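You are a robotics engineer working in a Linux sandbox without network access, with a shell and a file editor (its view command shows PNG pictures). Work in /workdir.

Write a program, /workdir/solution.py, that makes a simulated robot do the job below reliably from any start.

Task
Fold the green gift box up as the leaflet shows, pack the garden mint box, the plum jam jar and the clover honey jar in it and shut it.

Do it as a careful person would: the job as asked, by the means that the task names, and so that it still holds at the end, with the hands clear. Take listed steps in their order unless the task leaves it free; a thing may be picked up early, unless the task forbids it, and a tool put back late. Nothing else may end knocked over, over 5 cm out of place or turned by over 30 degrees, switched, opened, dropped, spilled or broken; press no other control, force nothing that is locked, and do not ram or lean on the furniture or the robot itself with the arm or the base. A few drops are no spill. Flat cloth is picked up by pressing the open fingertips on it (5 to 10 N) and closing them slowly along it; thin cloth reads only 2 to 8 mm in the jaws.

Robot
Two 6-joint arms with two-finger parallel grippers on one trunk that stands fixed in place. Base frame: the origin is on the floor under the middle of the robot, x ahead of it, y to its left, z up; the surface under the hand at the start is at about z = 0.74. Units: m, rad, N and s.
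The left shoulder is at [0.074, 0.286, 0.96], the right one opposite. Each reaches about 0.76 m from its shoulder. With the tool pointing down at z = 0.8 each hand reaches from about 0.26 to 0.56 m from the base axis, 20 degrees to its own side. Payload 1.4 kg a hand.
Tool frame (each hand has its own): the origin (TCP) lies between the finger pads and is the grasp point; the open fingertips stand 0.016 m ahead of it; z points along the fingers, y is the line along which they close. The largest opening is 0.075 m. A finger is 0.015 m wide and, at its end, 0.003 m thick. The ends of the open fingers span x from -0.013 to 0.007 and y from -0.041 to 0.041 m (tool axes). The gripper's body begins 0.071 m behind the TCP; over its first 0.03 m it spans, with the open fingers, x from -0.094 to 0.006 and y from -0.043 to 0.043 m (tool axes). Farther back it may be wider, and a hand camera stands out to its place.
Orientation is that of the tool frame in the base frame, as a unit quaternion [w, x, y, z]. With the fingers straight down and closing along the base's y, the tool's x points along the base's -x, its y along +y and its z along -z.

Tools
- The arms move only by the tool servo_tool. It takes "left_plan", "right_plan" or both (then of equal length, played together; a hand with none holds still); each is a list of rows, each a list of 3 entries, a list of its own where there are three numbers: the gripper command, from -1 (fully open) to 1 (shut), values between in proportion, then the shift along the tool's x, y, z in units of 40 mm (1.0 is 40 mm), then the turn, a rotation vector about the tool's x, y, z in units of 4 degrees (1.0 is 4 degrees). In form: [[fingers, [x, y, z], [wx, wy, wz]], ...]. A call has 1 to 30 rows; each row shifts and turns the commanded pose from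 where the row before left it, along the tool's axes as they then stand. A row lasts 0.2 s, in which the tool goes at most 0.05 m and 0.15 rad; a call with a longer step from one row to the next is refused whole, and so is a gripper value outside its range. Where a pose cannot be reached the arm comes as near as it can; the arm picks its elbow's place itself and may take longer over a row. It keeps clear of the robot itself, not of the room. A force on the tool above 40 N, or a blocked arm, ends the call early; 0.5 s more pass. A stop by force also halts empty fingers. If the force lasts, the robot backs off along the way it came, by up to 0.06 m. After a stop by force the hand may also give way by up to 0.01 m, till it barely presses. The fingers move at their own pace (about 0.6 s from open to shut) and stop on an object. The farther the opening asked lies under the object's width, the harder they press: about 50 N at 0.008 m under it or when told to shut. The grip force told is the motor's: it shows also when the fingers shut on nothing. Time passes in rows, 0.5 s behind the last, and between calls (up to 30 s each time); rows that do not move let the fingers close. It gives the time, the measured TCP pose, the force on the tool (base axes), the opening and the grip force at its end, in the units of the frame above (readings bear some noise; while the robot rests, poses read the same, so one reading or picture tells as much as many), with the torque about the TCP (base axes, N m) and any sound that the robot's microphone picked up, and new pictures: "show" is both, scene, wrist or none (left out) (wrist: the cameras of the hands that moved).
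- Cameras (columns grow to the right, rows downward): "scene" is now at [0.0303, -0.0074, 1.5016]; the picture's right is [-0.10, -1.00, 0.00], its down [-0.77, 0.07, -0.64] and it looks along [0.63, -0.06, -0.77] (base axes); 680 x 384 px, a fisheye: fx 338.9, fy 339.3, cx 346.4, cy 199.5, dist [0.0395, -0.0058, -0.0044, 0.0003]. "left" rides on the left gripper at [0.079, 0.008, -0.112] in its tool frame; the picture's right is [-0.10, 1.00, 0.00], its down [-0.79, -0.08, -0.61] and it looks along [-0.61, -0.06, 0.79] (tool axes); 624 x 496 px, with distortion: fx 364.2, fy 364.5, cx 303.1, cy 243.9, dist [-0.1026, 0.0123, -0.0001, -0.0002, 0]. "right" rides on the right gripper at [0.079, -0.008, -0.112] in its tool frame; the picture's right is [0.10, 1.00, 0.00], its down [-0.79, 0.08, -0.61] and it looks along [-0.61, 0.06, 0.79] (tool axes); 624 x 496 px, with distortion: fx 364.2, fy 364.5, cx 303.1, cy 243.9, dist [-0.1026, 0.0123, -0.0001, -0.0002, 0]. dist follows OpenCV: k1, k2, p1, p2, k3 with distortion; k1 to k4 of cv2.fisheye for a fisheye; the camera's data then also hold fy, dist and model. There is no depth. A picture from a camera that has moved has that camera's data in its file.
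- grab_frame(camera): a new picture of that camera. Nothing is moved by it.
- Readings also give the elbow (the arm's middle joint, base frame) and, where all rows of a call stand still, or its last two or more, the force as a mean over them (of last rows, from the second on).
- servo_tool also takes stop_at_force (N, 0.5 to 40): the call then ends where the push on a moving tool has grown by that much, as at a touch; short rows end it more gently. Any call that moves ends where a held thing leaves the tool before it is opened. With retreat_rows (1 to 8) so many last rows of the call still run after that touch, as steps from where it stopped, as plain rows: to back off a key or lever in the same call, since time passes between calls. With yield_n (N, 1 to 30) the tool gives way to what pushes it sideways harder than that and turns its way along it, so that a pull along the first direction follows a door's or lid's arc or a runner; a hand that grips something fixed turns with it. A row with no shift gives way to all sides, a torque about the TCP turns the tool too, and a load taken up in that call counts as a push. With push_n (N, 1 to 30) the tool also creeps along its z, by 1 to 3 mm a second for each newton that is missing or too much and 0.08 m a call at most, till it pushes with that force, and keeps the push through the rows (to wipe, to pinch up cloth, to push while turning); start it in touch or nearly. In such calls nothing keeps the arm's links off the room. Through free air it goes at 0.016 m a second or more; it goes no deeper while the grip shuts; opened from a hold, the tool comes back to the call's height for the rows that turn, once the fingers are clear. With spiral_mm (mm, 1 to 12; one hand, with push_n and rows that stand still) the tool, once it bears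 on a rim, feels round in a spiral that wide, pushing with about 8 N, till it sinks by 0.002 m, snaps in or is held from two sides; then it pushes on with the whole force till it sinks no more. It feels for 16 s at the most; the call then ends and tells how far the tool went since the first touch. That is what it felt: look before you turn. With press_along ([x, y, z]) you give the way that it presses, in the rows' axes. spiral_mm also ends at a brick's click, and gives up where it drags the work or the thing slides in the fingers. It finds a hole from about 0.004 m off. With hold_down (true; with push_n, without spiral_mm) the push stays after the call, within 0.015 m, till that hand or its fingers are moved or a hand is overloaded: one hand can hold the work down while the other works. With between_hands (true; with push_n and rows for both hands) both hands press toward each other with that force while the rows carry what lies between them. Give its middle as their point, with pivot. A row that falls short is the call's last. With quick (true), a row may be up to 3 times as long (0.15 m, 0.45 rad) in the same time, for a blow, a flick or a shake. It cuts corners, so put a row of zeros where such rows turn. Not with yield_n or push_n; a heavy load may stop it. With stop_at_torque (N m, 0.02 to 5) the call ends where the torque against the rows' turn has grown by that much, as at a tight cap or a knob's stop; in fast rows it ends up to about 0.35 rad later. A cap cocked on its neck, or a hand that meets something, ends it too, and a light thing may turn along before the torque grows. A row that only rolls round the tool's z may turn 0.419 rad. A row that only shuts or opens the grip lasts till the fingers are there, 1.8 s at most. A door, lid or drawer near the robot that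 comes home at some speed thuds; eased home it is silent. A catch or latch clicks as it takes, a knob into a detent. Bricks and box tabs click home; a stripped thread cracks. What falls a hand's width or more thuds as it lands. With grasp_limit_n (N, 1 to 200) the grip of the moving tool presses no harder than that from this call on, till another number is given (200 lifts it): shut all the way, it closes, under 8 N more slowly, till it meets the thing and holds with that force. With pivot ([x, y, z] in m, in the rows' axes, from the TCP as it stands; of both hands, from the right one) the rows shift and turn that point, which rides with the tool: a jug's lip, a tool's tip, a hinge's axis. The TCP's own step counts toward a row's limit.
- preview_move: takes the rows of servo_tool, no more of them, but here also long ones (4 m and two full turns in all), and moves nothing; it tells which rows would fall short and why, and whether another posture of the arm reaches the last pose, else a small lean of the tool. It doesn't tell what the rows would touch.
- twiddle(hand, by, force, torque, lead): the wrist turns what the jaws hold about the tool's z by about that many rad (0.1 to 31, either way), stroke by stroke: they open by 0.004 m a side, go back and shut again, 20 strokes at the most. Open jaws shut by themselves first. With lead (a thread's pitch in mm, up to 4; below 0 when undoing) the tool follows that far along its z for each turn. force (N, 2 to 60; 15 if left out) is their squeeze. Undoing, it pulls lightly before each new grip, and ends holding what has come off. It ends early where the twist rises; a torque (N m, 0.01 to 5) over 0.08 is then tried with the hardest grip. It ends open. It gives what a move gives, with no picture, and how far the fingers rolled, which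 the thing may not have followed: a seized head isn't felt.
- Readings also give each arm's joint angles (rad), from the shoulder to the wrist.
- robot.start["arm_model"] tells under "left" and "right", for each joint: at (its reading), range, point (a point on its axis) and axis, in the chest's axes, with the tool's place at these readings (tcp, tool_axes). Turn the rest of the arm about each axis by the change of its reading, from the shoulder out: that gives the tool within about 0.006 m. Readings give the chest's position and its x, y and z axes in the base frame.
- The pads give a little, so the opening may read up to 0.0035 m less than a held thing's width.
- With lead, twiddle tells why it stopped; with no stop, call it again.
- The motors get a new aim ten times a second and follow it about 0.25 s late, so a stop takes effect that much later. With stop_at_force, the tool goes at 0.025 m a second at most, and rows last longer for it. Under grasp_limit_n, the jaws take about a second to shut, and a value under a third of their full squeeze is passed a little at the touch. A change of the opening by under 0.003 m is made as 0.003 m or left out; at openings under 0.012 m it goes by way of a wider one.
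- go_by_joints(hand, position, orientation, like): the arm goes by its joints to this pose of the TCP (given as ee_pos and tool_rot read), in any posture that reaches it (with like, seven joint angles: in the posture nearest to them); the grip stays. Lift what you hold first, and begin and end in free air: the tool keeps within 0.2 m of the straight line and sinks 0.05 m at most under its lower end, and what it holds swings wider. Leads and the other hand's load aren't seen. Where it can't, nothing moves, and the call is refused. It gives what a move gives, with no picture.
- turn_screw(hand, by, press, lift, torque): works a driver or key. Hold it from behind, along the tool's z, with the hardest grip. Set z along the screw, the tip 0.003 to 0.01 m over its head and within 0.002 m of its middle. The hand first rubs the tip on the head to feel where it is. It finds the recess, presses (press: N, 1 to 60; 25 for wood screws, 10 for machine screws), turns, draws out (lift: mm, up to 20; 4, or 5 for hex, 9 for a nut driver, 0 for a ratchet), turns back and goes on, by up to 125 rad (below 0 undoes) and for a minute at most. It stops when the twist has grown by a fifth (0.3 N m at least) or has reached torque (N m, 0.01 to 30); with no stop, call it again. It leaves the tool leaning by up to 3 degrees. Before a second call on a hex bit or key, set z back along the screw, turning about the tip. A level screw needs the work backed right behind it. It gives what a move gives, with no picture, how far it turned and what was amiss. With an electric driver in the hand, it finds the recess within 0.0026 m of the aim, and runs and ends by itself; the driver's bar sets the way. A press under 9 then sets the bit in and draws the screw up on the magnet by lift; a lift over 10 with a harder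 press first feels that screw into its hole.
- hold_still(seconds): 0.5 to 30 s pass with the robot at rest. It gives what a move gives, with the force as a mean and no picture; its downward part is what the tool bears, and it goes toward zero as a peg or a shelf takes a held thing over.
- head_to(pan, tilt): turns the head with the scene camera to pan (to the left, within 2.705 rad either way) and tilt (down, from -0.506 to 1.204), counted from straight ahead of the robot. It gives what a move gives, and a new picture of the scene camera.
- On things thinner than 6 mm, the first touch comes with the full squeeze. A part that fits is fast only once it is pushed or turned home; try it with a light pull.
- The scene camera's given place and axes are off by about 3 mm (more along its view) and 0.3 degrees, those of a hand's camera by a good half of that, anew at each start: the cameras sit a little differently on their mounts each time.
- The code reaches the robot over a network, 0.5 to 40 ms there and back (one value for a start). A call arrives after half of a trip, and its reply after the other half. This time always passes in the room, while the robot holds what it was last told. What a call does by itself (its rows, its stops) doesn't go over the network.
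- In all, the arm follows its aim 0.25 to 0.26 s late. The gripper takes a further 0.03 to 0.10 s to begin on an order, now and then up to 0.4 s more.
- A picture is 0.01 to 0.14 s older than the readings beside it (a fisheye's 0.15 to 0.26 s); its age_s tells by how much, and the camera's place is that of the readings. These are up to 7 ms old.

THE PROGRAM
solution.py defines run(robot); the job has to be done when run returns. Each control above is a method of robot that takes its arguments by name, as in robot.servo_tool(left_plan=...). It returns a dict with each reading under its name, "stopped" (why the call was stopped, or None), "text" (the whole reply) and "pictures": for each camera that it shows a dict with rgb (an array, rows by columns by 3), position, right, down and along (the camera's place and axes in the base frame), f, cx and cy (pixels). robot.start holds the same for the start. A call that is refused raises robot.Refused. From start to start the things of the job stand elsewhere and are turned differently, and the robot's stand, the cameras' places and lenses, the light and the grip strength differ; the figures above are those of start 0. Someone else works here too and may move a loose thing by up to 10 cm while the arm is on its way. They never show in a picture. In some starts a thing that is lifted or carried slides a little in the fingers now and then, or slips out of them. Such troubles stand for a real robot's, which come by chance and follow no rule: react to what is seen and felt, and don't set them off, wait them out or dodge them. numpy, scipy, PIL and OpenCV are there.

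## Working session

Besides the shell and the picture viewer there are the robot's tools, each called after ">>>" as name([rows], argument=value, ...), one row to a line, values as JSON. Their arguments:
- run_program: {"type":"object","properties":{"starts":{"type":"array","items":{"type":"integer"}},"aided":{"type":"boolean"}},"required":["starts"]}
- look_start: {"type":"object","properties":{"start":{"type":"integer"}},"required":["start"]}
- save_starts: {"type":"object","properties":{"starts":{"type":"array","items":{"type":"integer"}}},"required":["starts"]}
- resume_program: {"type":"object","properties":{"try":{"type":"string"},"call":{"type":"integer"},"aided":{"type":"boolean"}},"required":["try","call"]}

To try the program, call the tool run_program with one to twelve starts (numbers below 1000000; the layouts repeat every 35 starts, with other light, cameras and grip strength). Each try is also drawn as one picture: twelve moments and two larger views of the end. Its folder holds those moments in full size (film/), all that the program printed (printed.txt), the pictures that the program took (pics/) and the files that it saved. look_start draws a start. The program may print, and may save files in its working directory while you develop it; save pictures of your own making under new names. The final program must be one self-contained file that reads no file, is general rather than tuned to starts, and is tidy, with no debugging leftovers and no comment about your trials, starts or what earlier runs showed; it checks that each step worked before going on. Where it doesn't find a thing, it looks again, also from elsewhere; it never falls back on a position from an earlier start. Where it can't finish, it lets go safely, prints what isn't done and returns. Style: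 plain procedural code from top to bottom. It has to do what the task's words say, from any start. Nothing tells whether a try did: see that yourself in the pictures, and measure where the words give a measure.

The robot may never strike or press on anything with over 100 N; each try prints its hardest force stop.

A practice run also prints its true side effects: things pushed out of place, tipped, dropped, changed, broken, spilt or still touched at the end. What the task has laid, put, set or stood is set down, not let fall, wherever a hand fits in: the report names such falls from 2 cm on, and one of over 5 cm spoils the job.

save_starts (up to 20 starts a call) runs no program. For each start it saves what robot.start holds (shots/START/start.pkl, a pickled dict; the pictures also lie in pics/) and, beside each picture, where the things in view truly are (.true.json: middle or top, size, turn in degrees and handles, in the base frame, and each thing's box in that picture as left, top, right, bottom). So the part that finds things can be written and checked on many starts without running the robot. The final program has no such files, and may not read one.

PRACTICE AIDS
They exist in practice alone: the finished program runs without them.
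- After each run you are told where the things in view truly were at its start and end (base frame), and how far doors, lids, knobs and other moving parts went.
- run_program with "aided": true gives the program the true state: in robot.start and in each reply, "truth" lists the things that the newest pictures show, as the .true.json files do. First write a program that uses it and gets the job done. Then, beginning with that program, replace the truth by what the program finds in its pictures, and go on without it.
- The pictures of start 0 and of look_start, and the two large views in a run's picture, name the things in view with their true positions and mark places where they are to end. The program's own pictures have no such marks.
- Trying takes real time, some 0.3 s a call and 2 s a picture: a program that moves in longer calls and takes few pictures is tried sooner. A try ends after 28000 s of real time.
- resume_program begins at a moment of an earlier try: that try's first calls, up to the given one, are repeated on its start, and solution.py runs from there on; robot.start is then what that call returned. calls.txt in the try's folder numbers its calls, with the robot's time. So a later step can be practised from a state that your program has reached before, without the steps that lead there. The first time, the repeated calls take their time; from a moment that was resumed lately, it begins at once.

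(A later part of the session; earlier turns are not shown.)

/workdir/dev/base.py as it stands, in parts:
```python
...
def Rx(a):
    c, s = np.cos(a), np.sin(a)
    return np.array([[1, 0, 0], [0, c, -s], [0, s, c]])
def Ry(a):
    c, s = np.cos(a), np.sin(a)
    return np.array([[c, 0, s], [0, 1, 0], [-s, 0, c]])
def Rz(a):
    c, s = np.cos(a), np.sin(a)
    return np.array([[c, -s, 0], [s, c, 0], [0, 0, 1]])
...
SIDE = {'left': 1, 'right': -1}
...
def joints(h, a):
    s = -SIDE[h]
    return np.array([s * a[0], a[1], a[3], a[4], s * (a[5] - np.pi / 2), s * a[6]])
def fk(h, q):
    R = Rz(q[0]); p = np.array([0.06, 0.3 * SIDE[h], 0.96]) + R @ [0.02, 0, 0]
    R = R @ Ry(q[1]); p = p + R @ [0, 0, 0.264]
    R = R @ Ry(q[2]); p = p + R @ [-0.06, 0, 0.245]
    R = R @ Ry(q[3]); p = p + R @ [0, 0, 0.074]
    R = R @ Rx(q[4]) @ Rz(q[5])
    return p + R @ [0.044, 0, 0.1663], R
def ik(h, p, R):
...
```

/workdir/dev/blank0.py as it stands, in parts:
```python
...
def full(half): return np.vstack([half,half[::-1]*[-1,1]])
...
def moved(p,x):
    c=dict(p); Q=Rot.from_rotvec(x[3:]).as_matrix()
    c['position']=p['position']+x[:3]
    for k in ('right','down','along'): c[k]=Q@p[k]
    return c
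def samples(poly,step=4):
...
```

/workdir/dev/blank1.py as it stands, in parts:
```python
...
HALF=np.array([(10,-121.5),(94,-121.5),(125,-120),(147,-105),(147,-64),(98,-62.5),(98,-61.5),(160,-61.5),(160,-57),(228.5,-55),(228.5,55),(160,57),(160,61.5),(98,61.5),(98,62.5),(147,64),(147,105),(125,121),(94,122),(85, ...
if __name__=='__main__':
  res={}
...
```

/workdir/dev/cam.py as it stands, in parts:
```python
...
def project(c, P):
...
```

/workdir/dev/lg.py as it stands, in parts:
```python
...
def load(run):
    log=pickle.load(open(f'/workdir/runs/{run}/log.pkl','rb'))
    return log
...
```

View /workdir/dev/t.png

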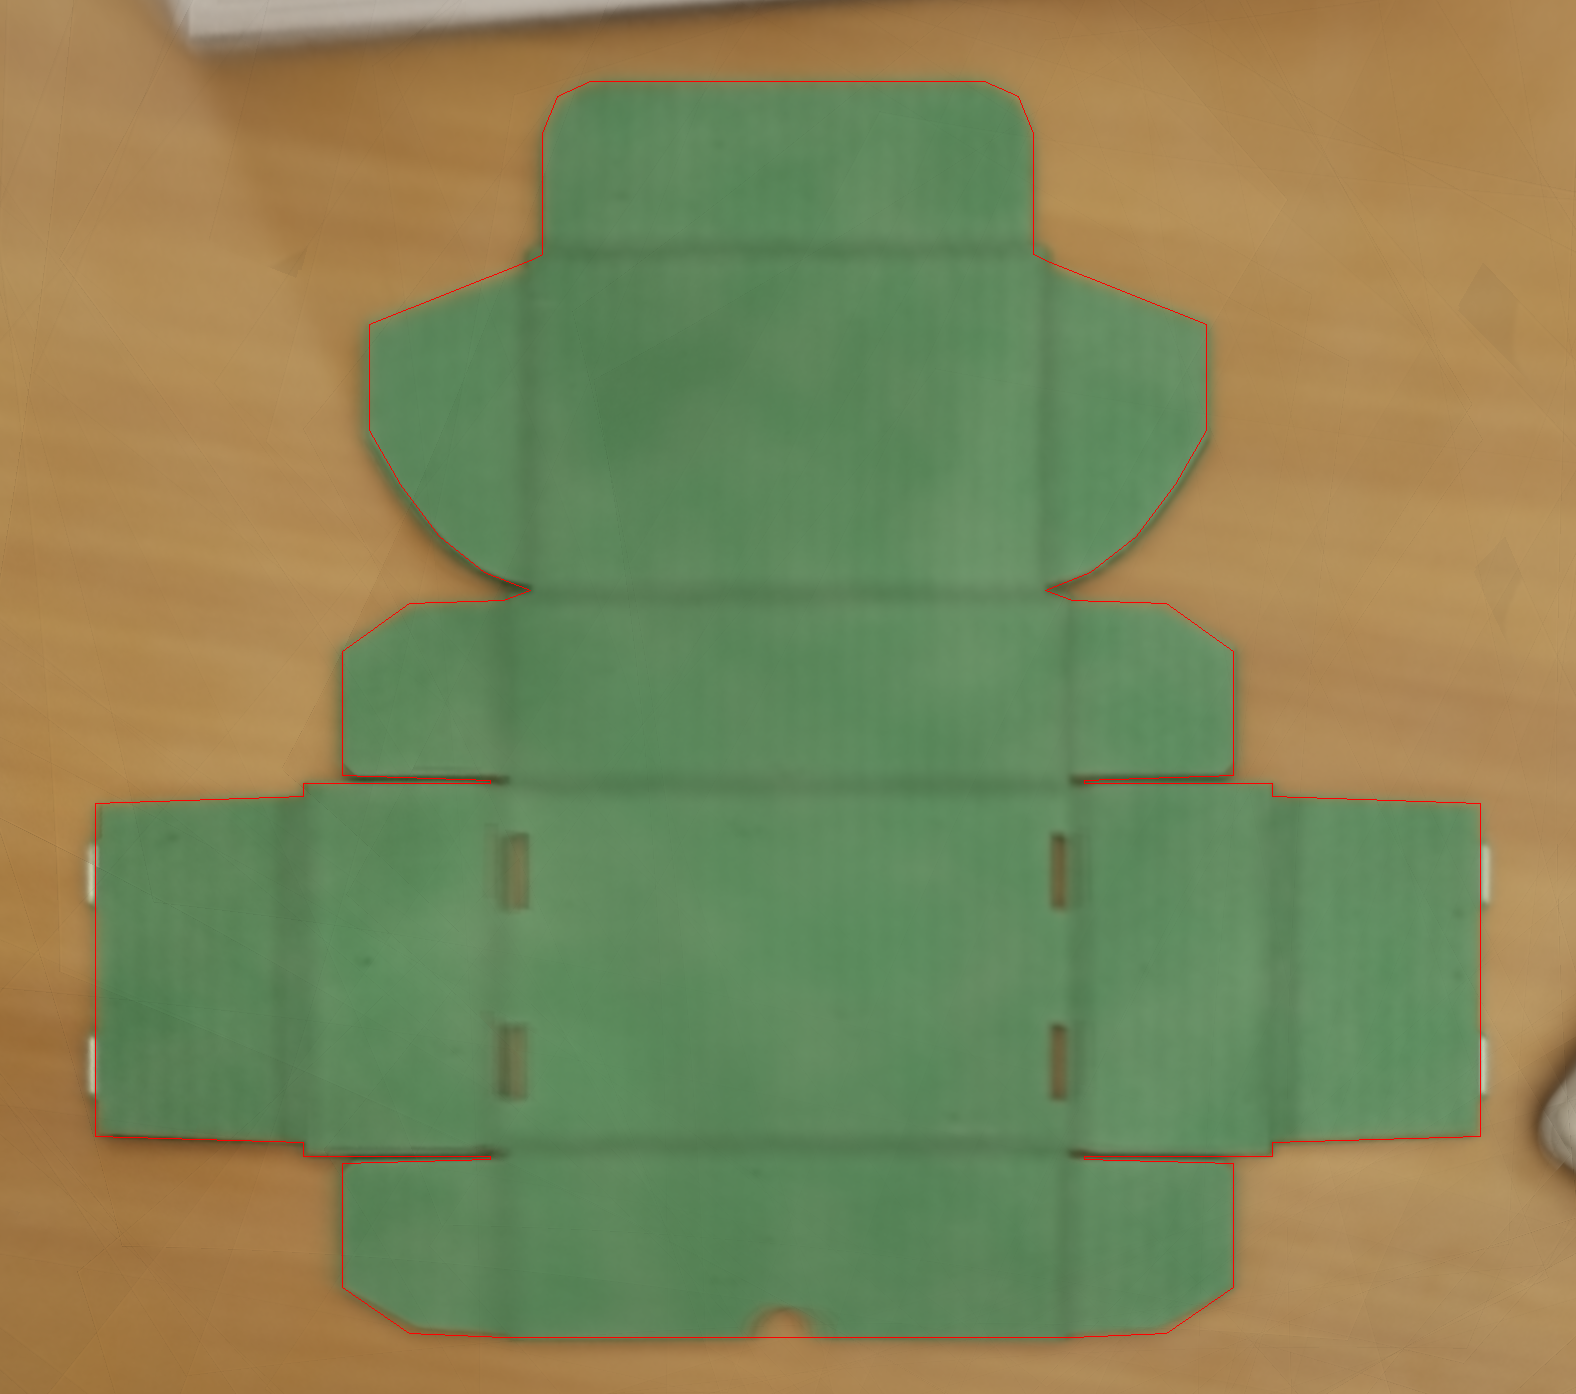

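```bash
cd /workdir/dev; cat > an2.py <<'E'
from blank1 import *
res=pickle.load(open('cal.pkl','rb'))
for run,(bp,out) in res.items():
  for h in SIDE:
    print(run,h)
    for o in [o for o in out if o['h']==h][:30 if run.endswith('5') else 12]:
        q=joints(h,o['r'][h+'_joint angles']); p,R=fk(h,q)
        c=o['p']; Q=Rot.from_rotvec(o['x'][3:]).as_matrix()
        pt=c['position']+o['x'][:3]+Q@(p-c['position']); Rt=Q@R
        qt=ik(h,pt,Rt)[0]
        print(q.round(2),'dq',np.degrees(qt-q).round(1),'dp',((pt-p)*1000).round(0),'dR',np.degrees(o['x'][3:]).round(1),o['n'])
E
python3 an2.py | sed 's/  */ /g'
```

```text
005_start5 left
[0.16 0.57 1.39 1.43 0.46 0.56] dq [-1. -0.7 -0.5 -0.9 -0.2 -0.2] dp [ 6. -4. 4.] dR [ 0.6 -2. -0.9] 200
[-0.12 0.25 1.66 1.1 0.21 0.65] dq [-0.8 0.6 -1.7 0.4 0. 0.6] dp [ 6. -5. 4.] dR [-0.1 -0.9 -1.4] 214
[-0.48 0.44 1.7 0.94 -0.02 0.41] dq [ 0.3 -0.9 1.2 -1.5 1.1 2.6] dp [ 2. -1. -0.] dR [-1.4 -0.6 -2.5] 183
[-0.76 0.41 1.43 1.22 -0.2 0.22] dq [ 2.4 -2.3 1.8 -1.1 3. 5.1] dp [ 4. 10. 4.] dR [-2.4 1.2 -2.9] 193
[-0.39 0.48 1.5 1.18 -0.1 -0.1 ] dq [-2.4 2.8 -5.1 3.3 -1.1 -1.7] dp [ 3. -15. 5.] dR [ 1.4 0.3 -0.7] 154
[-0.36 0.3 1.5 1.26 0.03 -0.43] dq [-2. 0.2 -0.3 -1. -0.9 -0.5] dp [ 1. -11. -1.] dR [ 0.4 -1.2 -1.4] 177
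[-0.18 0.19 1.75 0.99 0.25 -0.21] dq [-2.4 -0.1 -0.6 -0.7 -1.5 -1.1] dp [ 2. -11. 2.] dR [ 0.9 -1.3 -1. ] 181
[ 0.08 -0.02 2.06 1.06 0.53 -0.46] dq [-2.2 -3.1 1.7 -2.4 -0.8 -1.6] dp [-2. -8. 3.] dR [ 0.9 -2.9 -0.7] 235
[-0.03 0.04 2.17 0.83 0.37 -0.14] dq [-1.1 -3. 2.2 -2. -0.2 -0.1] dp [-2. -4. 3.] dR [ 0.1 -2.8 -1. ] 203
[-0.4 0.55 1.51 1.24 0.33 0.19] dq [ 2.2 -1. 1.3 -0.8 1.7 5. ] dp [ 4. 10. 1.] dR [-3.1 -1.2 -2.2] 141
[-0.17 0.8 1.28 1.35 0.41 0.47] dq [-0.5 -0. -0.3 -1.2 0.1 0.3] dp [ 5. -4. -1.] dR [-0.5 -1.6 -0.7] 142
[-0.3 0.66 1.4 1.07 0.33 0.88] dq [ 1.2 1.9 -2.9 1.6 1.4 4.2] dp [10. 4. -1.] dR [-1.5 -0.4 -2.8] 151
[-0.33 0.76 1.21 1.31 0.34 0.96] dq [ 1.1 0.6 -1.1 0.1 0.7 3.6] dp [ 9. 4. -1.] dR [-1.6 -1.2 -2.2] 138
[-0.72 0.35 1.72 0.94 -0.14 1.08] dq [ 1. -0.7 0.1 -0. 1.5 2.9] dp [3. 2. 3.] dR [-1. 0.5 -2. ] 150
[-1.05 0.37 1.65 1.19 -0.49 0.77] dq [ 0. -3.2 3.9 -3.2 1.2 1.6] dp [-4. 3. -2.] dR [-2.1 0.2 -1.3] 166
[-0.76 0.49 1.56 1.24 -0.5 1.18] dq [ 0.2 2.7 -4.1 1.6 1.4 0.6] dp [ 7. -9. -3.] dR [-0.7 1.4 -0.1] 212
[-0.51 0.26 1.6 1.33 -0.04 1.39] dq [-0.1 -2. 2.1 -2.1 0.5 1.2] dp [-1. -2. 1.] dR [-1.4 -1.4 -1.2] 151
[-0.22 0.03 1.97 1.04 0.13 1.33] dq [-0.9 0.9 -2. 0.7 0. 0.9] dp [ 7. -6. 5.] dR [-0.1 -0.6 -1.8] 223
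[-0.39 0.16 1.97 0.81 0.2 1.44] dq [ 1.1 -0.3 -0.7 0.5 0.8 2.9] dp [5. 3. 5.] dR [-0.6 -0.9 -1.9] 150
[-0.31 0.14 1.95 1.09 0.2 1.77] dq [-0.1 0.1 0.2 -1.3 1.2 0.9] dp [ 3. -6. -2.] dR [-1.5 -0.7 -1. ] 129
[-0.68 -0.12 1.96 1.13 -0.11 0.57] dq [ 3. -3.2 1.9 -0.8 2.8 4.7] dp [0. 9. 3.] dR [-2.5 -0.2 -2.1] 203
[-0.61 0.36 1.78 1.05 -0.12 -0.91] dq [-1.6 -3. 4.5 -4.1 -0.6 0.2] dp [-8. -3. -3.] dR [-1.1 -2.4 -1.8] 182
[-0.62 -0.18 2.23 0.8 -0.06 -1.17] dq [-2.1 -1. 1.4 -1.8 -1.4 -0.6] dp [-3. -5. -2.] dR [ 0.1 -1.9 -1.1] 259
[-0.53 -0.43 2.41 0.75 0.12 -1.7 ] dq [ 1. -3.5 2.8 -1.4 1.4 2.8] dp [-7. 4. 0.] dR [-1.3 -2.1 -2.1] 245
[-0.56 0.1 1.96 0.96 0.04 -1.95] dq [ 0.5 -2.7 3.2 -2.7 1.1 1.7] dp [-5. 2. 1.] dR [-1.9 -1.5 -1.4] 234
[-0.02 -0.18 2.25 0.96 0.29 -1.42] dq [-3. -0.4 -2.1 1. -0.8 -2.3] dp [ 3. -11. 10.] dR [ 0.5 -0.8 -0.6] 206
[ 0.23 -0.19 2.58 0.5 0.51 -1.36] dq [-2.4 -3. -0.3 0.9 -1. -1.6] dp [ 0. -7. 9.] dR [ 0.9 -1.4 -0.7] 193
[-0.02 0.41 1.84 1.03 0.66 -1.48] dq [ 1. 1. -2.2 1.5 0.7 3.3] dp [6. 5. 5.] dR [-1.1 -1.7 -1.4] 197
[-0.65 0.65 1.34 1.37 -0.01 -1.56] dq [-0.2 -3.4 5.3 -4.5 0.7 1.4] dp [-6. 0. -1.] dR [-2.3 -1.5 -1.4] 244
[-0.27 0.66 1.21 1.31 -0.03 -1.65] dq [-0.2 1.3 -1.8 0.3 0.6 0.3] dp [ 4. -4. -1.] dR [-0.7 -0.1 -0.5] 221
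005_start5 right
[ 0.59 0.71 1.42 0.99 -0.54 0.12] dq [ 0.7 1. -2.2 3.3 3.8 0.5] dp [-1. -6. -2.] dR [-4.5 -0.1 0.2] 235
[ 0.8 0.52 1.32 1.08 -0.35 0.46] dq [ 0.4 2.8 -4.1 4.5 3.6 0.2] dp [ 3. -5. -5.] dR [-4.7 -0.2 -0.4] 275
[ 0.8 0.49 1.4 1.04 -0.18 0.06] dq [ 0.2 3.2 -4.9 5.3 3.1 0.1] dp [ 4. -6. -1.] dR [-4.7 0.4 -0.4] 259
[ 0.75 0.77 1.1 0.98 -0.18 -0.32] dq [ 0.3 5.6 -10. 8.6 2.8 -0.7] dp [ 5. -4. -1.] dR [-4.9 1. 0.2] 232
[ 0.76 0.78 1.07 1. -0.17 -0.36] dq [ -0.1 5.7 -10.3 8.7 2.6 -0.7] dp [ 6. -6. -1.] dR [-4.6 1.1 -0.1] 236
[ 0.96 0.88 0.84 1.3 0.02 -0.56] dq [ -0.6 11.8 -22.8 15.3 2.1 -0.7] dp [11. -4. 5.] dR [-4.7 0.8 -0.1] 206
[ 0.85 0.9 0.93 1.21 -0.07 -0.71] dq [ 0.2 7.7 -14.6 11.2 3.1 -0.2] dp [ 6. -5. 4.] dR [-5.3 0.5 0.1] 212
[ 1.17 0.75 1.05 1.25 0.32 -0.66] dq [ -0.4 7.3 -13.2 10.4 2.4 -0.4] dp [10. -1. 7.] dR [-5.2 -0.4 -0.2] 205
[ 1.13 0.92 0.88 1.24 0.51 -0.8 ] dq [ -0.1 12.6 -24.3 16.8 2.3 0.2] dp [8. 3. 8.] dR [-5.4 0. -0.4] 236
[ 1.22 0.73 0.95 1.43 0.36 -0.08] dq [ 0.1 5.4 -8. 6.4 3.5 -0.1] dp [ 9. -2. 1.] dR [-4.7 -2. 0.2] 232
[ 0.84 0.76 0.91 1.35 -0.11 0.43] dq [ 1.3 1.8 -2.9 3.6 4.3 0.7] dp [-2. -6. -2.] dR [-4.7 -1.5 0.2] 234
[1.08 0.54 1.27 1.07 0.05 0.93] dq [ 0.1 0.8 0.4 1.2 3.6 -0.5] dp [ 5. -11. -10.] dR [-3.9 -2. -0.3] 269
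[1.18 0.77 1.04 1.21 0.26 0.97] dq [-0.6 0. 1.4 0. 3.3 -1.5] dp [ 11. -13. -6.] dR [-3.1 -2.4 0.5] 248
[0.98 0.85 1.06 1.15 0.16 1.08] dq [ 0.2 2.7 -4.1 4.4 4. 0.4] dp [ 6. -9. -4.] dR [-4.7 -1.7 -0.4] 145
[ 0.9 0.79 1.2 0.93 -0.12 1.33] dq [ 0.2 3.1 -4.8 5.3 3.6 0.1] dp [ 5. -7. -9.] dR [-5. -0.5 -0.6] 181
[ 0.92 0.66 1.12 0.92 -0.03 1.48] dq [-0.5 3.8 -5. 4.8 3. -0.4] dp [ 11. -8. -14.] dR [-4.6 -0.1 -1.3] 163
[ 0.58 0.51 1.31 1.1 -0.28 1.32] dq [ 0.9 6.1 -11.2 9.6 3.7 1.1] dp [ 6. 1. -1.] dR [-5.6 2.2 -0.8] 209
[ 0.74 0.46 1.58 0.8 -0.32 1.49] dq [-0.1 1.9 -1.9 3.3 3.4 0.2] dp [ 5. -9. -12.] dR [-4.5 0.2 -1.2] 192
[ 0.5 0.27 1.8 0.9 -0.53 1.32] dq [ 1.6 2.7 -4.8 5.2 4.2 1.8] dp [ 2. 2. -4.] dR [-5.4 1.6 -0.6] 234
[ 0.31 0.33 1.94 0.47 -0.61 1.18] dq [ 1.4 1.7 -4.4 6.2 4.1 1. ] dp [ 2. 2. -3.] dR [-4.6 2.6 -0.9] 211
[ 0.68 0.67 1.66 0.39 -0.59 1.24] dq [ 0.2 2.1 -3.6 4.9 3.5 0.3] dp [ 5. -2. -10.] dR [-4.6 0.7 -1.4] 153
[ 0.87 0.05 1.97 0.65 -0.01 0.98] dq [ 0.3 2.2 -2.4 3.6 3.5 0.6] dp [ 5. -7. -6.] dR [-4.4 -0.1 -1.8] 224
[ 0.83 0.58 1.12 1.29 -0.1 1.8 ] dq [ 0.7 9.1 -16.6 12.4 3.4 1. ] dp [8. 3. 1.] dR [-5.9 0.9 -0.7] 204
[1. 0.83 0.86 1.32 0.25 1.83] dq [ -0.3 13.2 -25.3 16.6 2.6 0.7] dp [12. -2. 1.] dR [-5. 0.2 -1.2] 202
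[1.1 1. 0.62 1.33 0.19 1.77] dq [-0.8 -1.2 2.9 0.4 2.8 -1.3] dp [ 9. -18. -5.] dR [-3.5 -1.5 -0.1] 211
[ 0.62 0.83 1.07 1.11 -0.7 0.9 ] dq [ 1.1 3. -5.7 5.5 4.2 1. ] dp [-1. 1. -8.] dR [-5.4 0.3 -0.1] 197
[ 0.84 0.32 1.67 0.81 -0.02 -0.39] dq [ 0.3 2.9 -4.2 5. 3. 0.1] dp [ 3. -6. -1.] dR [-4.7 0.5 -0.7] 264
[ 0.98 0.15 1.96 0.52 0.24 -1.09] dq [ 0.2 3.2 -4.7 5.9 3. 0.1] dp [ 5. -5. 1.] dR [-5.1 0.3 -1.3] 263
[ 0.76 0.47 1.71 0.57 -0.12 -1.24] dq [ 0.7 3.2 -5.7 6.7 3.5 0.1] dp [ 3. -4. -0.] dR [-5.3 0.8 -0.6] 252
[ 0.84 0.11 2.37 0. -0.18 1.9 ] dq [-0. 1.9 -2.9 4.8 3.4 0.5] dp [ 8. -5. -10.] dR [-4.6 0.8 -2.4] 188
005_start4 left
[0.06 0.37 1.69 1.29 0.48 0.44] dq [-0.9 -2.7 0.9 -1.9 -0.8 -4. ] dp [ 3. -5. 7.] dR [ 1.5 -1.9 2.4] 143
[-0.28 0.11 1.82 1.04 0.19 0.48] dq [-0.6 -0.2 -1.1 -0.6 0.2 -3.2] dp [ 5. -8. 7.] dR [-1.1 -1.1 2.5] 169
[-0.65 0.42 1.75 0.93 -0.03 0.24] dq [ 0.1 -1.4 1.7 -2.7 1.1 -1.7] dp [ 0. -5. -0.] dR [-2.4 -1.2 1.7] 149
[-0.93 0.44 1.39 1.26 -0.21 0.05] dq [ 2.2 -4.3 4.3 -3.7 3.2 0.9] dp [1. 6. 4.] dR [-4.6 0.4 1. ] 180
[-0.56 0.43 1.58 1.17 -0.1 -0.26] dq [-2.1 1.2 -1.3 -0.8 -1.2 -5.3] dp [ 2. -16. -3.] dR [ 0.4 -2. 3.1] 130
[-0.89 0.54 1.63 1.17 -0.2 -0.49] dq [-1.3 -0.1 0.7 -2.5 0.4 -4. ] dp [ -4. -13. -6.] dR [-1.8 -1.9 2.7] 172
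[-0.54 0.22 1.59 1.23 0.01 -0.61] dq [-2.1 -0.5 0.3 -1.9 -1. -4.6] dp [ 0. -14. 1.] dR [-0.7 -2. 2.6] 157
[-0.36 0.08 1.89 0.93 0.21 -0.39] dq [-2.2 -1.1 0.3 -1.6 -1.5 -4.7] dp [ 1. -12. 5.] dR [-0.4 -1.5 2.7] 154
[-0.12 -0.22 2.24 0.96 0.51 -0.69] dq [-1.8 -4. 2. -2.4 -1. -4.8] dp [-2. -6. 5.] dR [-0.2 -2.1 2.5] 205
[-0.23 -0.11 2.34 0.76 0.34 -0.35] dq [-1. -4.3 2.8 -2.5 -0.3 -3.8] dp [-3. -5. 4.] dR [-1. -2.6 2.6] 176
[-0.93 -0.09 1.95 1.16 -0.16 0.32] dq [ 0.1 -0.2 -1.5 -0.3 1.7 -2.4] dp [ -1. -10. 5.] dR [-3. 0.2 2.2] 177
[-0.55 0.48 1.62 1.16 0.33 0.03] dq [ 1.4 -2.6 3.6 -3.4 1.4 0.2] dp [ 1. 4. -1.] dR [-2.5 -1.3 1.4] 116
005_start4 right
[ 0.77 0.24 2.02 0.51 -0.12 -1.24] dq [ 2.1 1. -2.4 1.9 4. 1.3] dp [1. 5. 5.] dR [-2.7 -1.9 -0.6] 166
[ 1.02 -0.09 2.2 0.5 0.27 -1.06] dq [ 3.1 2.4 -3.3 2.6 4.7 2.2] dp [-2. 9. 7.] dR [-2.4 -2.2 -1.1] 181
[ 0.85 0.09 1.96 0.74 0. -0.38] dq [ 2.1 1.3 -2.1 0.8 3.2 0.6] dp [2. 8. 4.] dR [-1.8 -2.1 0.4] 191
[ 1.23 0.48 1.47 1.11 0.34 -0.6 ] dq [ 1.2 2.8 -3.7 1.8 2.5 1.9] dp [ 1. 10. 1.] dR [-0.9 -2.2 -0.7] 133
[ 1.17 0.63 1.38 1.06 0.52 -0.74] dq [ 0.9 4.7 -8.3 5.6 1.9 1.4] dp [ 2. 13. 6.] dR [-2. -1.2 -0.4] 152
[ 1.44 0.99 0.91 1.3 0.7 -0.37] dq [ 0.4 -0.4 1.1 -1.4 1.8 -0. ] dp [0. 2. 1.] dR [ 0.5 -1.9 0.5] 122
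[ 1.3 0.88 0.96 1.2 0.32 -0.01] dq [ 0.1 -1.9 2.5 -1.2 1. -2.1] dp [ 2. -4. 5.] dR [-0.3 -1.1 1.9] 133
[1.06 0.92 0.83 1.36 0.38 0.16] dq [-0.4 0.4 -0.7 -1.3 1. -2.8] dp [10. 2. 1.] dR [-0.1 -1.3 2.1] 126
[ 1.07 0.96 0.67 1.36 0.13 -0.28] dq [-1. 2.8 -5.9 3. 0.5 -2.6] dp [12. -2. 3.] dR [-0.7 -0.6 1.5] 157
[ 0.77 0.91 0.99 1.4 -0.22 0.18] dq [ 2.1 0.7 -0.9 -1.4 3.4 1.3] dp [ 1. 9. -6.] dR [-1.6 -3.5 1.3] 140
[ 0.85 0.85 0.99 1.17 -0.3 0.37] dq [-0.6 3.6 -6.4 4. 1.4 -2.6] dp [12. -2. -2.] dR [-1.4 -1. 1.6] 130
[ 0.6 0.56 1.51 0.96 -0.7 0.86] dq [ 2.7 -2. 2.6 -4. 4.6 2.2] dp [-7. 8. -7.] dR [-2.3 -4.2 0.3] 151
```

```bash
cd /workdir/dev; python3 - <<'E'
from blank1 import *
res=pickle.load(open('cal.pkl','rb'))
bp,out=res['005_start5']
import glob
fs=sorted(glob.glob('../runs/005_start5/pics/*_left.png'))[1:]
ims=[]
for i,(x,y) in ((9,(20,0)),(8,(380,0))):
    o=out[i]; im=cv2.imread(fs[i]); k=4
    big=cv2.resize(im[y:y+240,x:x+240],None,fx=k,fy=k,interpolation=cv2.INTER_CUBIC)
    P,N=samples(full(HALF)); c=moved(o['p'],o['x'])
    for z,col in((0.003,(0,0,255)),(0,(255,0,0))):
        uv=project(c,np.c_[P/1000,np.full(len(P),z)]@bp[1].T+bp[0])
        for u,v in uv: cv2.circle(big,(int((u-x+.5)*k),int((v-y+.5)*k)),1,col,-1)
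    ims.append(big)
cv2.imwrite('t.jpg',np.hstack(ims))
E
```

```text
(no output)
```

View /workdir/dev/t.jpg

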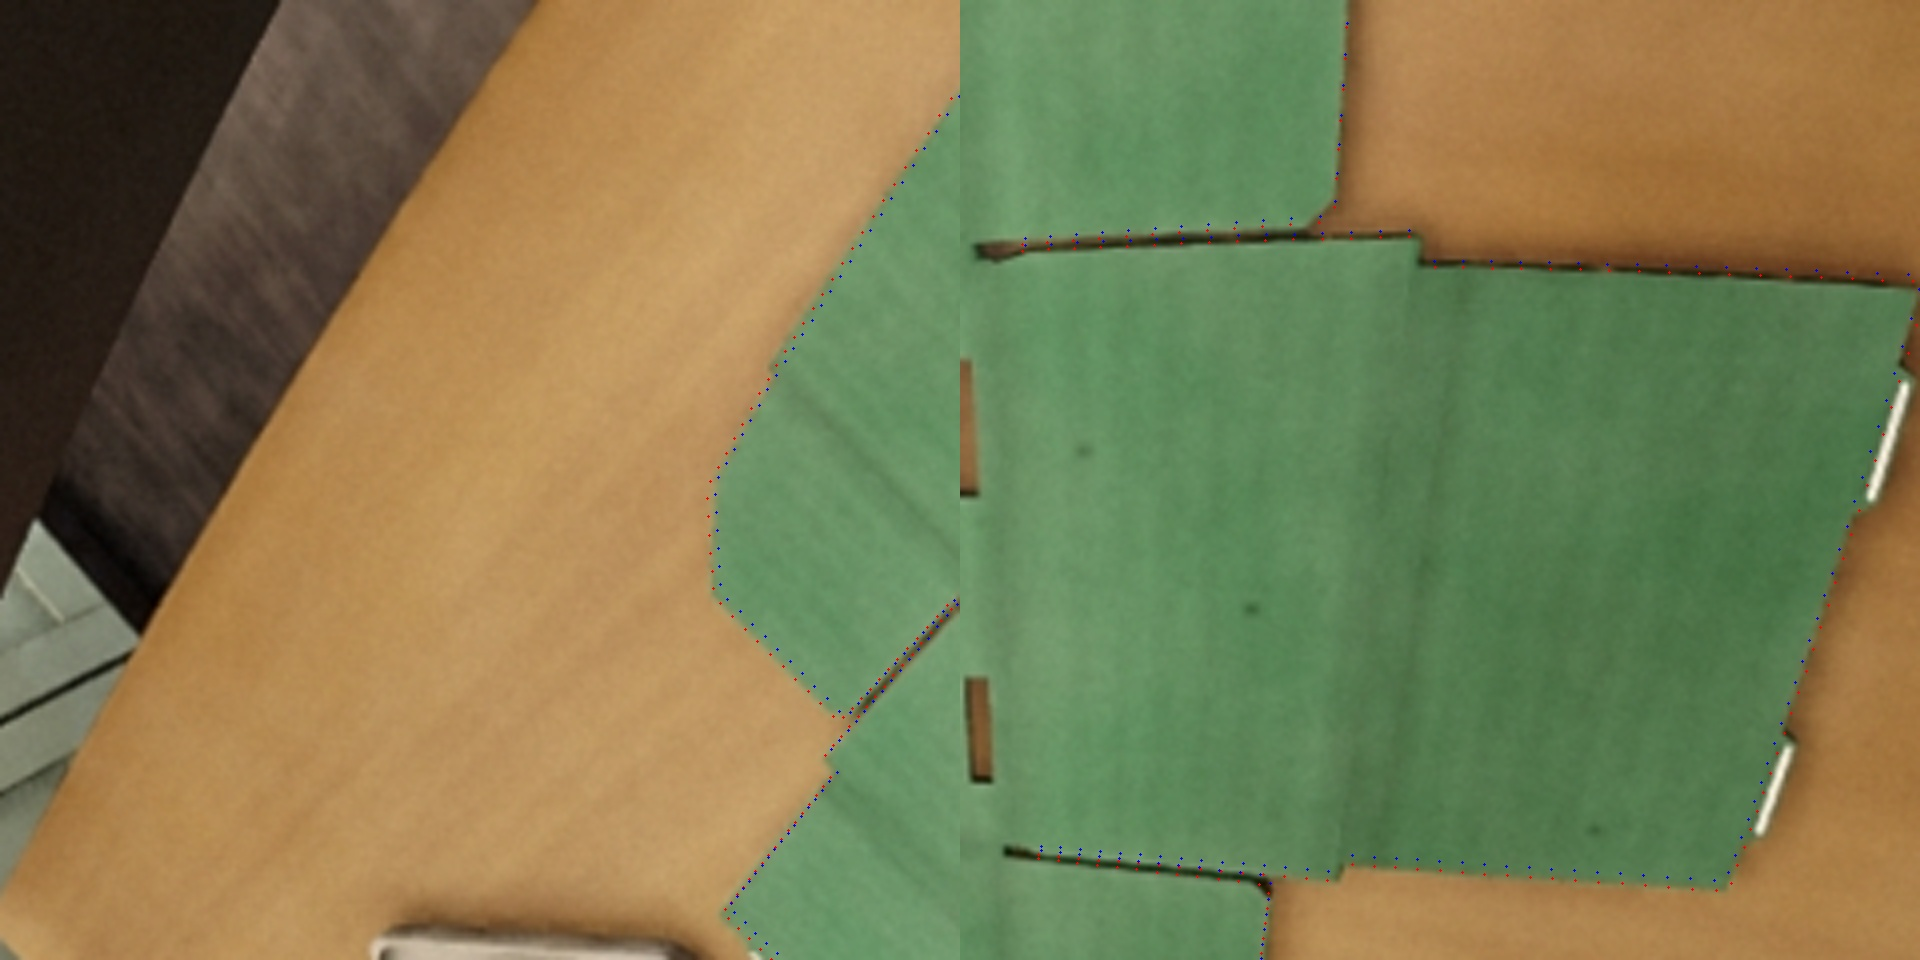

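```bash
cd /workdir/dev; cat > ba.py <<'E'
from blank1 import *
SLOT=[np.array([(87,y0),(87,y1),(92,y1),(92,y0)],float) for y0,y1 in ((19.5,44.5),(-44.5,-19.5))]
def edges(half,slot):
    A=[];B=[]
    for poly in [full(half)]+[s for s in slot]+[(s*[-1,1])[::-1] for s in slot]:
        A.append(poly);B.append(np.roll(poly,-1,0))
    return np.vstack(A),np.vstack(B)
def esamples(A,B,step=4):
    E=[];T=[]
    for i,(a,b) in enumerate(zip(A,B)):
        L=np.linalg.norm(b-a)
        if L<8 or (abs(a[1]-b[1])<3 and 60<abs(a[1])<65 and min(abs(a[0]),abs(b[0]))<100) or (a[0]*b[0]<0 and a[1]<0): continue
        n=int(L/step); t=(np.arange(n)+0.5)/n
        t=t[(t*L>2)&((1-t)*L>2)]
        for s in t:
            p=a+(b-a)*s
            if abs(p[0])>225 and 18<abs(p[1])<46: continue
            E.append(i);T.append(s)
    return np.array(E),np.array(T)
def measure(c,bp,P,N,mask,rng=3):
    W=np.c_[P/1000,np.full(len(P),0.003)]@bp[1].T+bp[0]; Nw=np.c_[N,N[:,0]*0]@bp[1].T
    f=cv2.GaussianBlur(c['rgb'].astype(np.float32),(0,0),0.5)
    g=f[...,1]-f[...,0]
    uv=project(c,W); n=project(c,W+Nw*0.001)-uv
    T=np.c_[-Nw[:,1],Nw[:,0],Nw[:,2]]; t=project(c,W+T*0.001)-uv; t/=np.linalg.norm(t,axis=1)[:,None]+1e-9
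    nn=np.c_[t[:,1],-t[:,0]]; nn*=np.sign((nn*n).sum(1))[:,None]
    s=np.arange(-rng-1.5,rng+1.6,0.25)
    L=(uv[:,None]+nn[:,None]*s[None,:,None]).astype(np.float32)
    v=sum(cv2.remap(g,L[...,0]+t[:,:1].astype(np.float32)*k,L[...,1]+t[:,1:].astype(np.float32)*k,cv2.INTER_LINEAR) for k in (-1,0,1))/3
    m=cv2.remap(mask,L[...,0],L[...,1],cv2.INTER_NEAREST,borderValue=0).min(1)>0
    hi=v[:,:4].mean(1); lo=v[:,-4:].mean(1)
    view=c['position']-W; view/=np.linalg.norm(view,axis=1)[:,None]
    facing=(view*Nw).sum(1)
    lev=(hi+lo)/2
    off=s[0]+0.25*((np.clip((v-lo[:,None])/(hi-lo+1e-6)[:,None],-0.1,1.1)).sum(1)-0.5)
    # a side that faces the camera shows as a dark band: count it by its share
    side=((project(c,W-[0,0,0.003])-uv)*nn).sum(1)
    off-=np.where(side>0,side*np.clip((8-lo)/(hi-lo+1e-6),0,1),0)
    ok=m&(hi>20)&(lo<-8)&((W-c['position'])@c['along']>0.05)&(np.abs(off)<rng)&(side<2.5)
    return ok,uv+nn*off[:,None],nn
def PN(half,slot,E,T):
    A,B=edges(half,slot); d=(B-A)[E]
    return A[E]+d*T[:,None],np.c_[d[:,1],-d[:,0]]/np.linalg.norm(d,axis=1)[:,None]
if __name__=='__main__':
    res=pickle.load(open('cal.pkl','rb'))
    half=HALF.copy(); slot=[s.copy() for s in SLOT]
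    E,T=esamples(*edges(half,slot))
    for it in range(5):
        P,N=PN(half,slot,E,T); A,B=edges(half,slot)
        rows=[]
        for run,(bp,out) in res.items():
            W=np.c_[P/1000,np.full(len(P),0.003)]@bp[1].T+bp[0]; Nw=np.c_[N,N[:,0]*0]@bp[1].T
            for o in out:
                for k in range(2):
                    ok,tg,nn=measure(moved(o['p'],o['x']),bp,P,N,o['mask'],rng=4 if it==0 else 2.5)
                    f=lambda x:((project(moved(o['p'],x),W[ok])-tg[ok])*nn[ok]).sum(1)
                    sol=least_squares(lambda x:np.r_[f(x),x[:3]/0.1,x[3:]/0.3],o['x'],loss='cauchy',f_scale=0.5,x_scale=[.01,.01,.01,.03,.03,.03]); o['x']=sol.x
                o['meas']=(W[ok],tg[ok],nn[ok]); o['err']=np.median(np.abs(f(o['x']))); o['n']=ok.sum()
                c=moved(o['p'],o['x']); gain=((project(c,W[ok]+Nw[ok]*0.001)-project(c,W[ok]))*nn[ok]).sum(1)
                if o['err']<0.4: rows.append(np.c_[np.nonzero(ok)[0],f(o['x']),gain])
        rows=np.vstack(rows); idx=rows[:,0].astype(int)
        def g(x):
            h=half+x[:half.size].reshape(-1,2); sl=[s+[x[-4],x[-3]*np.sign(s[0,1])]+(s-s.mean(0))*x[-2:]*0.1 for s in slot]
            return h,sl
        def rr(x):
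            P2,_=PN(*g(x),E,T); return np.r_[rows[:,1]+((P2-P)*N).sum(1)[idx]*rows[:,2],x*0.7]
        x=least_squares(rr,np.zeros(half.size+4),loss='soft_l1',f_scale=0.3).x
        half,slot=g(x); print(it,np.median(np.abs(rows[:,1])),np.abs(x).max())
    print(half.round(1).tolist(),[s.round(1).tolist() for s in slot])
    print(np.round([o['err'] for r in res.values() for o in r[1]],2))
    pickle.dump(res,open('cal2.pkl','wb'))
E
time python3 ba.py
```

```text
0 0.3249873854159792 19.841475636915785
1 0.2722379975261575 5.896419323721679
2 0.24427032381508137 2.230398063343469
3 0.22241108507988253 1.2923768965562181
4 0.20678679658567173 0.7534484549302128
[[10.0, -121.3], [84.3, -121.6], [124.2, -117.2], [147.7, -104.3], [147.7, -64.0], [98.0, -62.5], [98.0, -61.5], [160.0, -61.5], [160.0, -56.1], [227.9, -53.3], [228.0, 54.4], [160.0, 57.8], [160.0, 61.5], [98.0, 61.5], [98.0, 62.5], [148.2, 64.0], [148.3, 105.6], [123.4, 119.5], [97.2, 121.2], [84.7, 125.4], [103.5, 132.3], [116.7, 143.0], [130.3, 160.1], [139.5, 176.2], [139.3, 212.7], [84.6, 232.3], [81.3, 236.0], [80.8, 277.7], [75.3, 288.1], [64.6, 294.1]] [[[86.9, 19.5], [86.9, 44.5], [92.4, 44.5], [92.4, 19.5]], [[86.9, -44.5], [86.9, -19.5], [92.4, -19.5], [92.4, -44.5]]]
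[0.21 0.26 0.23 0.16 0.21 0.25 0.26 0.26 0.4  0.18 0.28 0.15 0.13 0.17 0.13 0.33 0.1  0.21 0.09 0.28 0.15 0.43 0.49 0.16 0.23 0.21 0.19 0.21 0.25 0.24 0.25 0.24 0.18 0.19 0.22 0.24 0.19 0.25 0.22
 0.19 0.3  0.41 0.47 0.29 0.34 0.2  0.27 0.32 0.26 0.2  0.27 0.22 0.13 0.15 0.22 0.26 0.21 0.18 0.17 0.23 0.21 0.27 0.24 0.16 0.36 0.18 0.23 0.24 0.22 0.29 0.27 0.11 0.3  0.18 0.11 0.19 0.08 0.18
 0.12 0.31 0.24 0.13 0.29 0.36 0.18 0.18 0.16 0.22 0.19 0.28 0.17 0.18 0.17 0.25 0.21 0.13 0.12 0.29 0.14 0.24 0.19 0.29 0.24 0.25 0.28 0.21 0.25 0.25 0.2  0.19 0.2  0.17 0.21 0.2  0.09 0.2  0.2
 0.25 0.1  0.19]
real	0m10.490s
user	0m12.240s
sys	0m0.820s
```

```bash
cd /workdir/dev; cat > an3.py <<'E'
from ba import *
res=pickle.load(open('cal2.pkl','rb'))
def frames(h,q):
    out=[]
    R=Rz(q[0]); p=np.array([0.06,0.3*SIDE[h],0.96]); out.append((p,R[:,2])); p=p+R@[0.02,0,0]
    out.append((p,R[:,1])); R=R@Ry(q[1]); p=p+R@[0,0,0.264]
    out.append((p,R[:,1])); R=R@Ry(q[2]); p=p+R@[-0.06,0,0.245]
    out.append((p,R[:,1])); R=R@Ry(q[3]); p=p+R@[0,0,0.074]
    out.append((p,R[:,0])); R=R@Rx(q[4]); out.append((p,R[:,2])); R=R@Rz(q[5])
    return out,p,R
def gravity(h,q):
    fr,w,R=frames(h,q)
    ms=[(1.47,(fr[1][0]+fr[2][0])/2,2),(0.98,(fr[2][0]+fr[3][0])/2,3),(0.47,(fr[3][0]+w)/2,4),(0.4,w,5),(0.55,w+R@[0.005,0,0.09],6)]
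    return np.array([sum(np.cross(c-p,[0,0,-9.81*m])@a for m,c,k in ms if k>j) for j,(p,a) in enumerate(fr)])
def rv(x): return Rot.from_rotvec(x).as_matrix()
def camat(o,pt,Rt,xm):
    c=o['p']; p,R=o['fk']; d=dict(c)
    d['position']=pt+Rt@(R.T@(c['position']-p)+xm[:3]); Q=Rt@rv(xm[3:])@R.T
    for k in ('right','down','along'): d[k]=Q@c[k]
    return d
def fit(os,h,terms,verbose=True):
    sizes=dict(off=6,comp=6,back=6,mount=6,world=6,tcprot=3,planerot=3,gsign=6,planepos=3,toolrot=3)
    sig=dict(off=0.05,comp=0.01,back=0.01,mount=np.r_[[0.002]*3,[0.003]*3],world=np.r_[[0.001]*3,0.001,0.001,0.006],tcprot=0.05,planerot=0.05,gsign=0.01,planepos=0.01,toolrot=0.05)
    def un(x):
        d={k:np.zeros(n) for k,n in sizes.items()};i=0
        for t in terms: d[t]=x[i:i+sizes[t]]*sig[t]; i+=sizes[t]
        return d
    def cams(x):
        d=un(x); cs=[]
        for o in os:
            q=o['q']+d['off']+d['comp']*o['g']+d['back']*o['s']+d['gsign']*np.tanh(o['g']/0.1)
            p,R=fk(h,q); R=rv(d['tcprot']+Rz(q[0])@d['planerot'])@R@rv(d['toolrot']); p=p+Rz(q[0])@d['planepos']
            Q=rv(d['world'][3:]); p=Q@(p-bp[0])+bp[0]+d['world'][:3]
            cs.append(camat(o,p,Q@R,d['mount']))
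        return cs
    def f(x):
        return np.r_[np.concatenate([((project(c,o['meas'][0][::3])-o['meas'][1][::3])*o['meas'][2][::3]).sum(1) for c,o in zip(cams(x),os)]),x*2]
    n=sum(sizes[t] for t in terms)
    s=least_squares(f,np.zeros(n),loss='soft_l1',f_scale=1.0)
    r=s.fun[:-n]; d=un(s.x)
    print(h,terms,'med %.2f rms %.2f'%(np.median(np.abs(r)),r.std()))
    if verbose:
        for t in terms: print('    ',t,np.degrees(d[t]).round(2) if t not in('mount','world','planepos') else np.r_[d[t][:3]*1000,np.degrees(d[t][3:])].round(2))
    return cams(s.x)
if __name__=='__main__':
  for run,(bp,out) in res.items():
    for h in SIDE:
        os=[o for o in out if o['h']==h and o['err']<0.35]
        for o in os:
            o['q']=joints(h,o['r'][h+'_joint angles']); o['fk']=fk(h,o['q']); o['g']=gravity(h,o['q']); o['s']=np.sign(o['q']-joints(h,o['prev'][h+'_joint angles']))
        fit(os,h,['off','mount','world'],False)
        fit(os,h,['off','comp','mount','world'],False)
        fit(os,h,['off','comp','back','gsign','mount','world'])
        fit(os,h,['off','comp','tcprot','planerot','planepos','mount','world'],False)
E
time python3 an3.py
```

```text
left ['off', 'mount', 'world'] med 1.00 rms 1.56
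left ['off', 'comp', 'mount', 'world'] med 0.87 rms 1.36
left ['off', 'comp', 'back', 'gsign', 'mount', 'world'] med 0.66 rms 1.18
     off [ 0.27 -1.31  0.81 -1.45  1.21  1.42]
     comp [0.   0.1  0.01 0.41 0.1  0.03]
     back [-0.13 -0.05 -0.01 -0.04 -0.15 -0.14]
     gsign [-0.   -0.04  0.03  0.12  0.12  0.65]
     mount [ 0.52  1.3  -0.22  0.11 -0.11 -0.01]
     world [ 0.24  0.1  -0.18  0.68 -0.57 -0.19]
left ['off', 'comp', 'tcprot', 'planerot', 'planepos', 'mount', 'world'] med 0.76 rms 1.25
right ['off', 'mount', 'world'] med 0.86 rms 1.44
right ['off', 'comp', 'mount', 'world'] med 0.78 rms 1.39
right ['off', 'comp', 'back', 'gsign', 'mount', 'world'] med 0.49 rms 1.00
     off [ 0.03 -0.1  -0.16  2.98  2.87  0.13]
     comp [-0.    0.03  0.06  0.37  0.55 -0.02]
     back [-0.13 -0.1  -0.02 -0.08 -0.1  -0.05]
     gsign [-0.   -0.   -0.01  0.03  0.06 -0.3 ]
     mount [-0.7  -0.37  0.64 -0.2  -0.12  0.01]
     world [ 6.66  7.43  0.87 -0.31 -0.12  0.32]
right ['off', 'comp', 'tcprot', 'planerot', 'planepos', 'mount', 'world'] med 0.72 rms 1.26
left ['off', 'mount', 'world'] med 0.85 rms 1.52
left ['off', 'comp', 'mount', 'world'] med 0.82 rms 1.42
left ['off', 'comp', 'back', 'gsign', 'mount', 'world'] med 0.67 rms 1.22
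     off [ 0.46 -1.17  1.37 -2.59  1.52 -2.17]
     comp [-0.    0.08 -0.14  0.76 -0.07  0.01]
     back [-0.16 -0.04 -0.01 -0.08 -0.14 -0.08]
     gsign [-0.   -0.04  0.04  0.02  0.18  0.14]
     mount [-0.6   2.27 -0.04  0.02 -0.18 -0.02]
     world [-5.05  2.04 -0.09  0.76 -0.58 -0.04]
left ['off', 'comp', 'tcprot', 'planerot', 'planepos', 'mount', 'world'] med 0.76 rms 1.37
right ['off', 'mount', 'world'] med 0.89 rms 1.70
right ['off', 'comp', 'mount', 'world'] med 0.89 rms 1.61
right ['off', 'comp', 'back', 'gsign', 'mount', 'world'] med 0.62 rms 1.19
     off [ 0.31 -0.29  0.4  -1.34  1.98  0.19]
     comp [-0.    0.05  0.06  0.3   0.02 -0.01]
     back [-0.17 -0.05  0.   -0.06 -0.08 -0.13]
     gsign [ 0.   -0.01  0.02  0.09  0.06 -0.08]
     mount [-2.39  0.47  0.24 -0.28 -0.   -0.01]
     world [ 0.35  3.47  1.6  -0.77 -0.88 -0.01]
right ['off', 'comp', 'tcprot', 'planerot', 'planepos', 'mount', 'world'] med 0.82 rms 1.55
real	0m17.228s
user	0m33.404s
sys	0m0.104s
```

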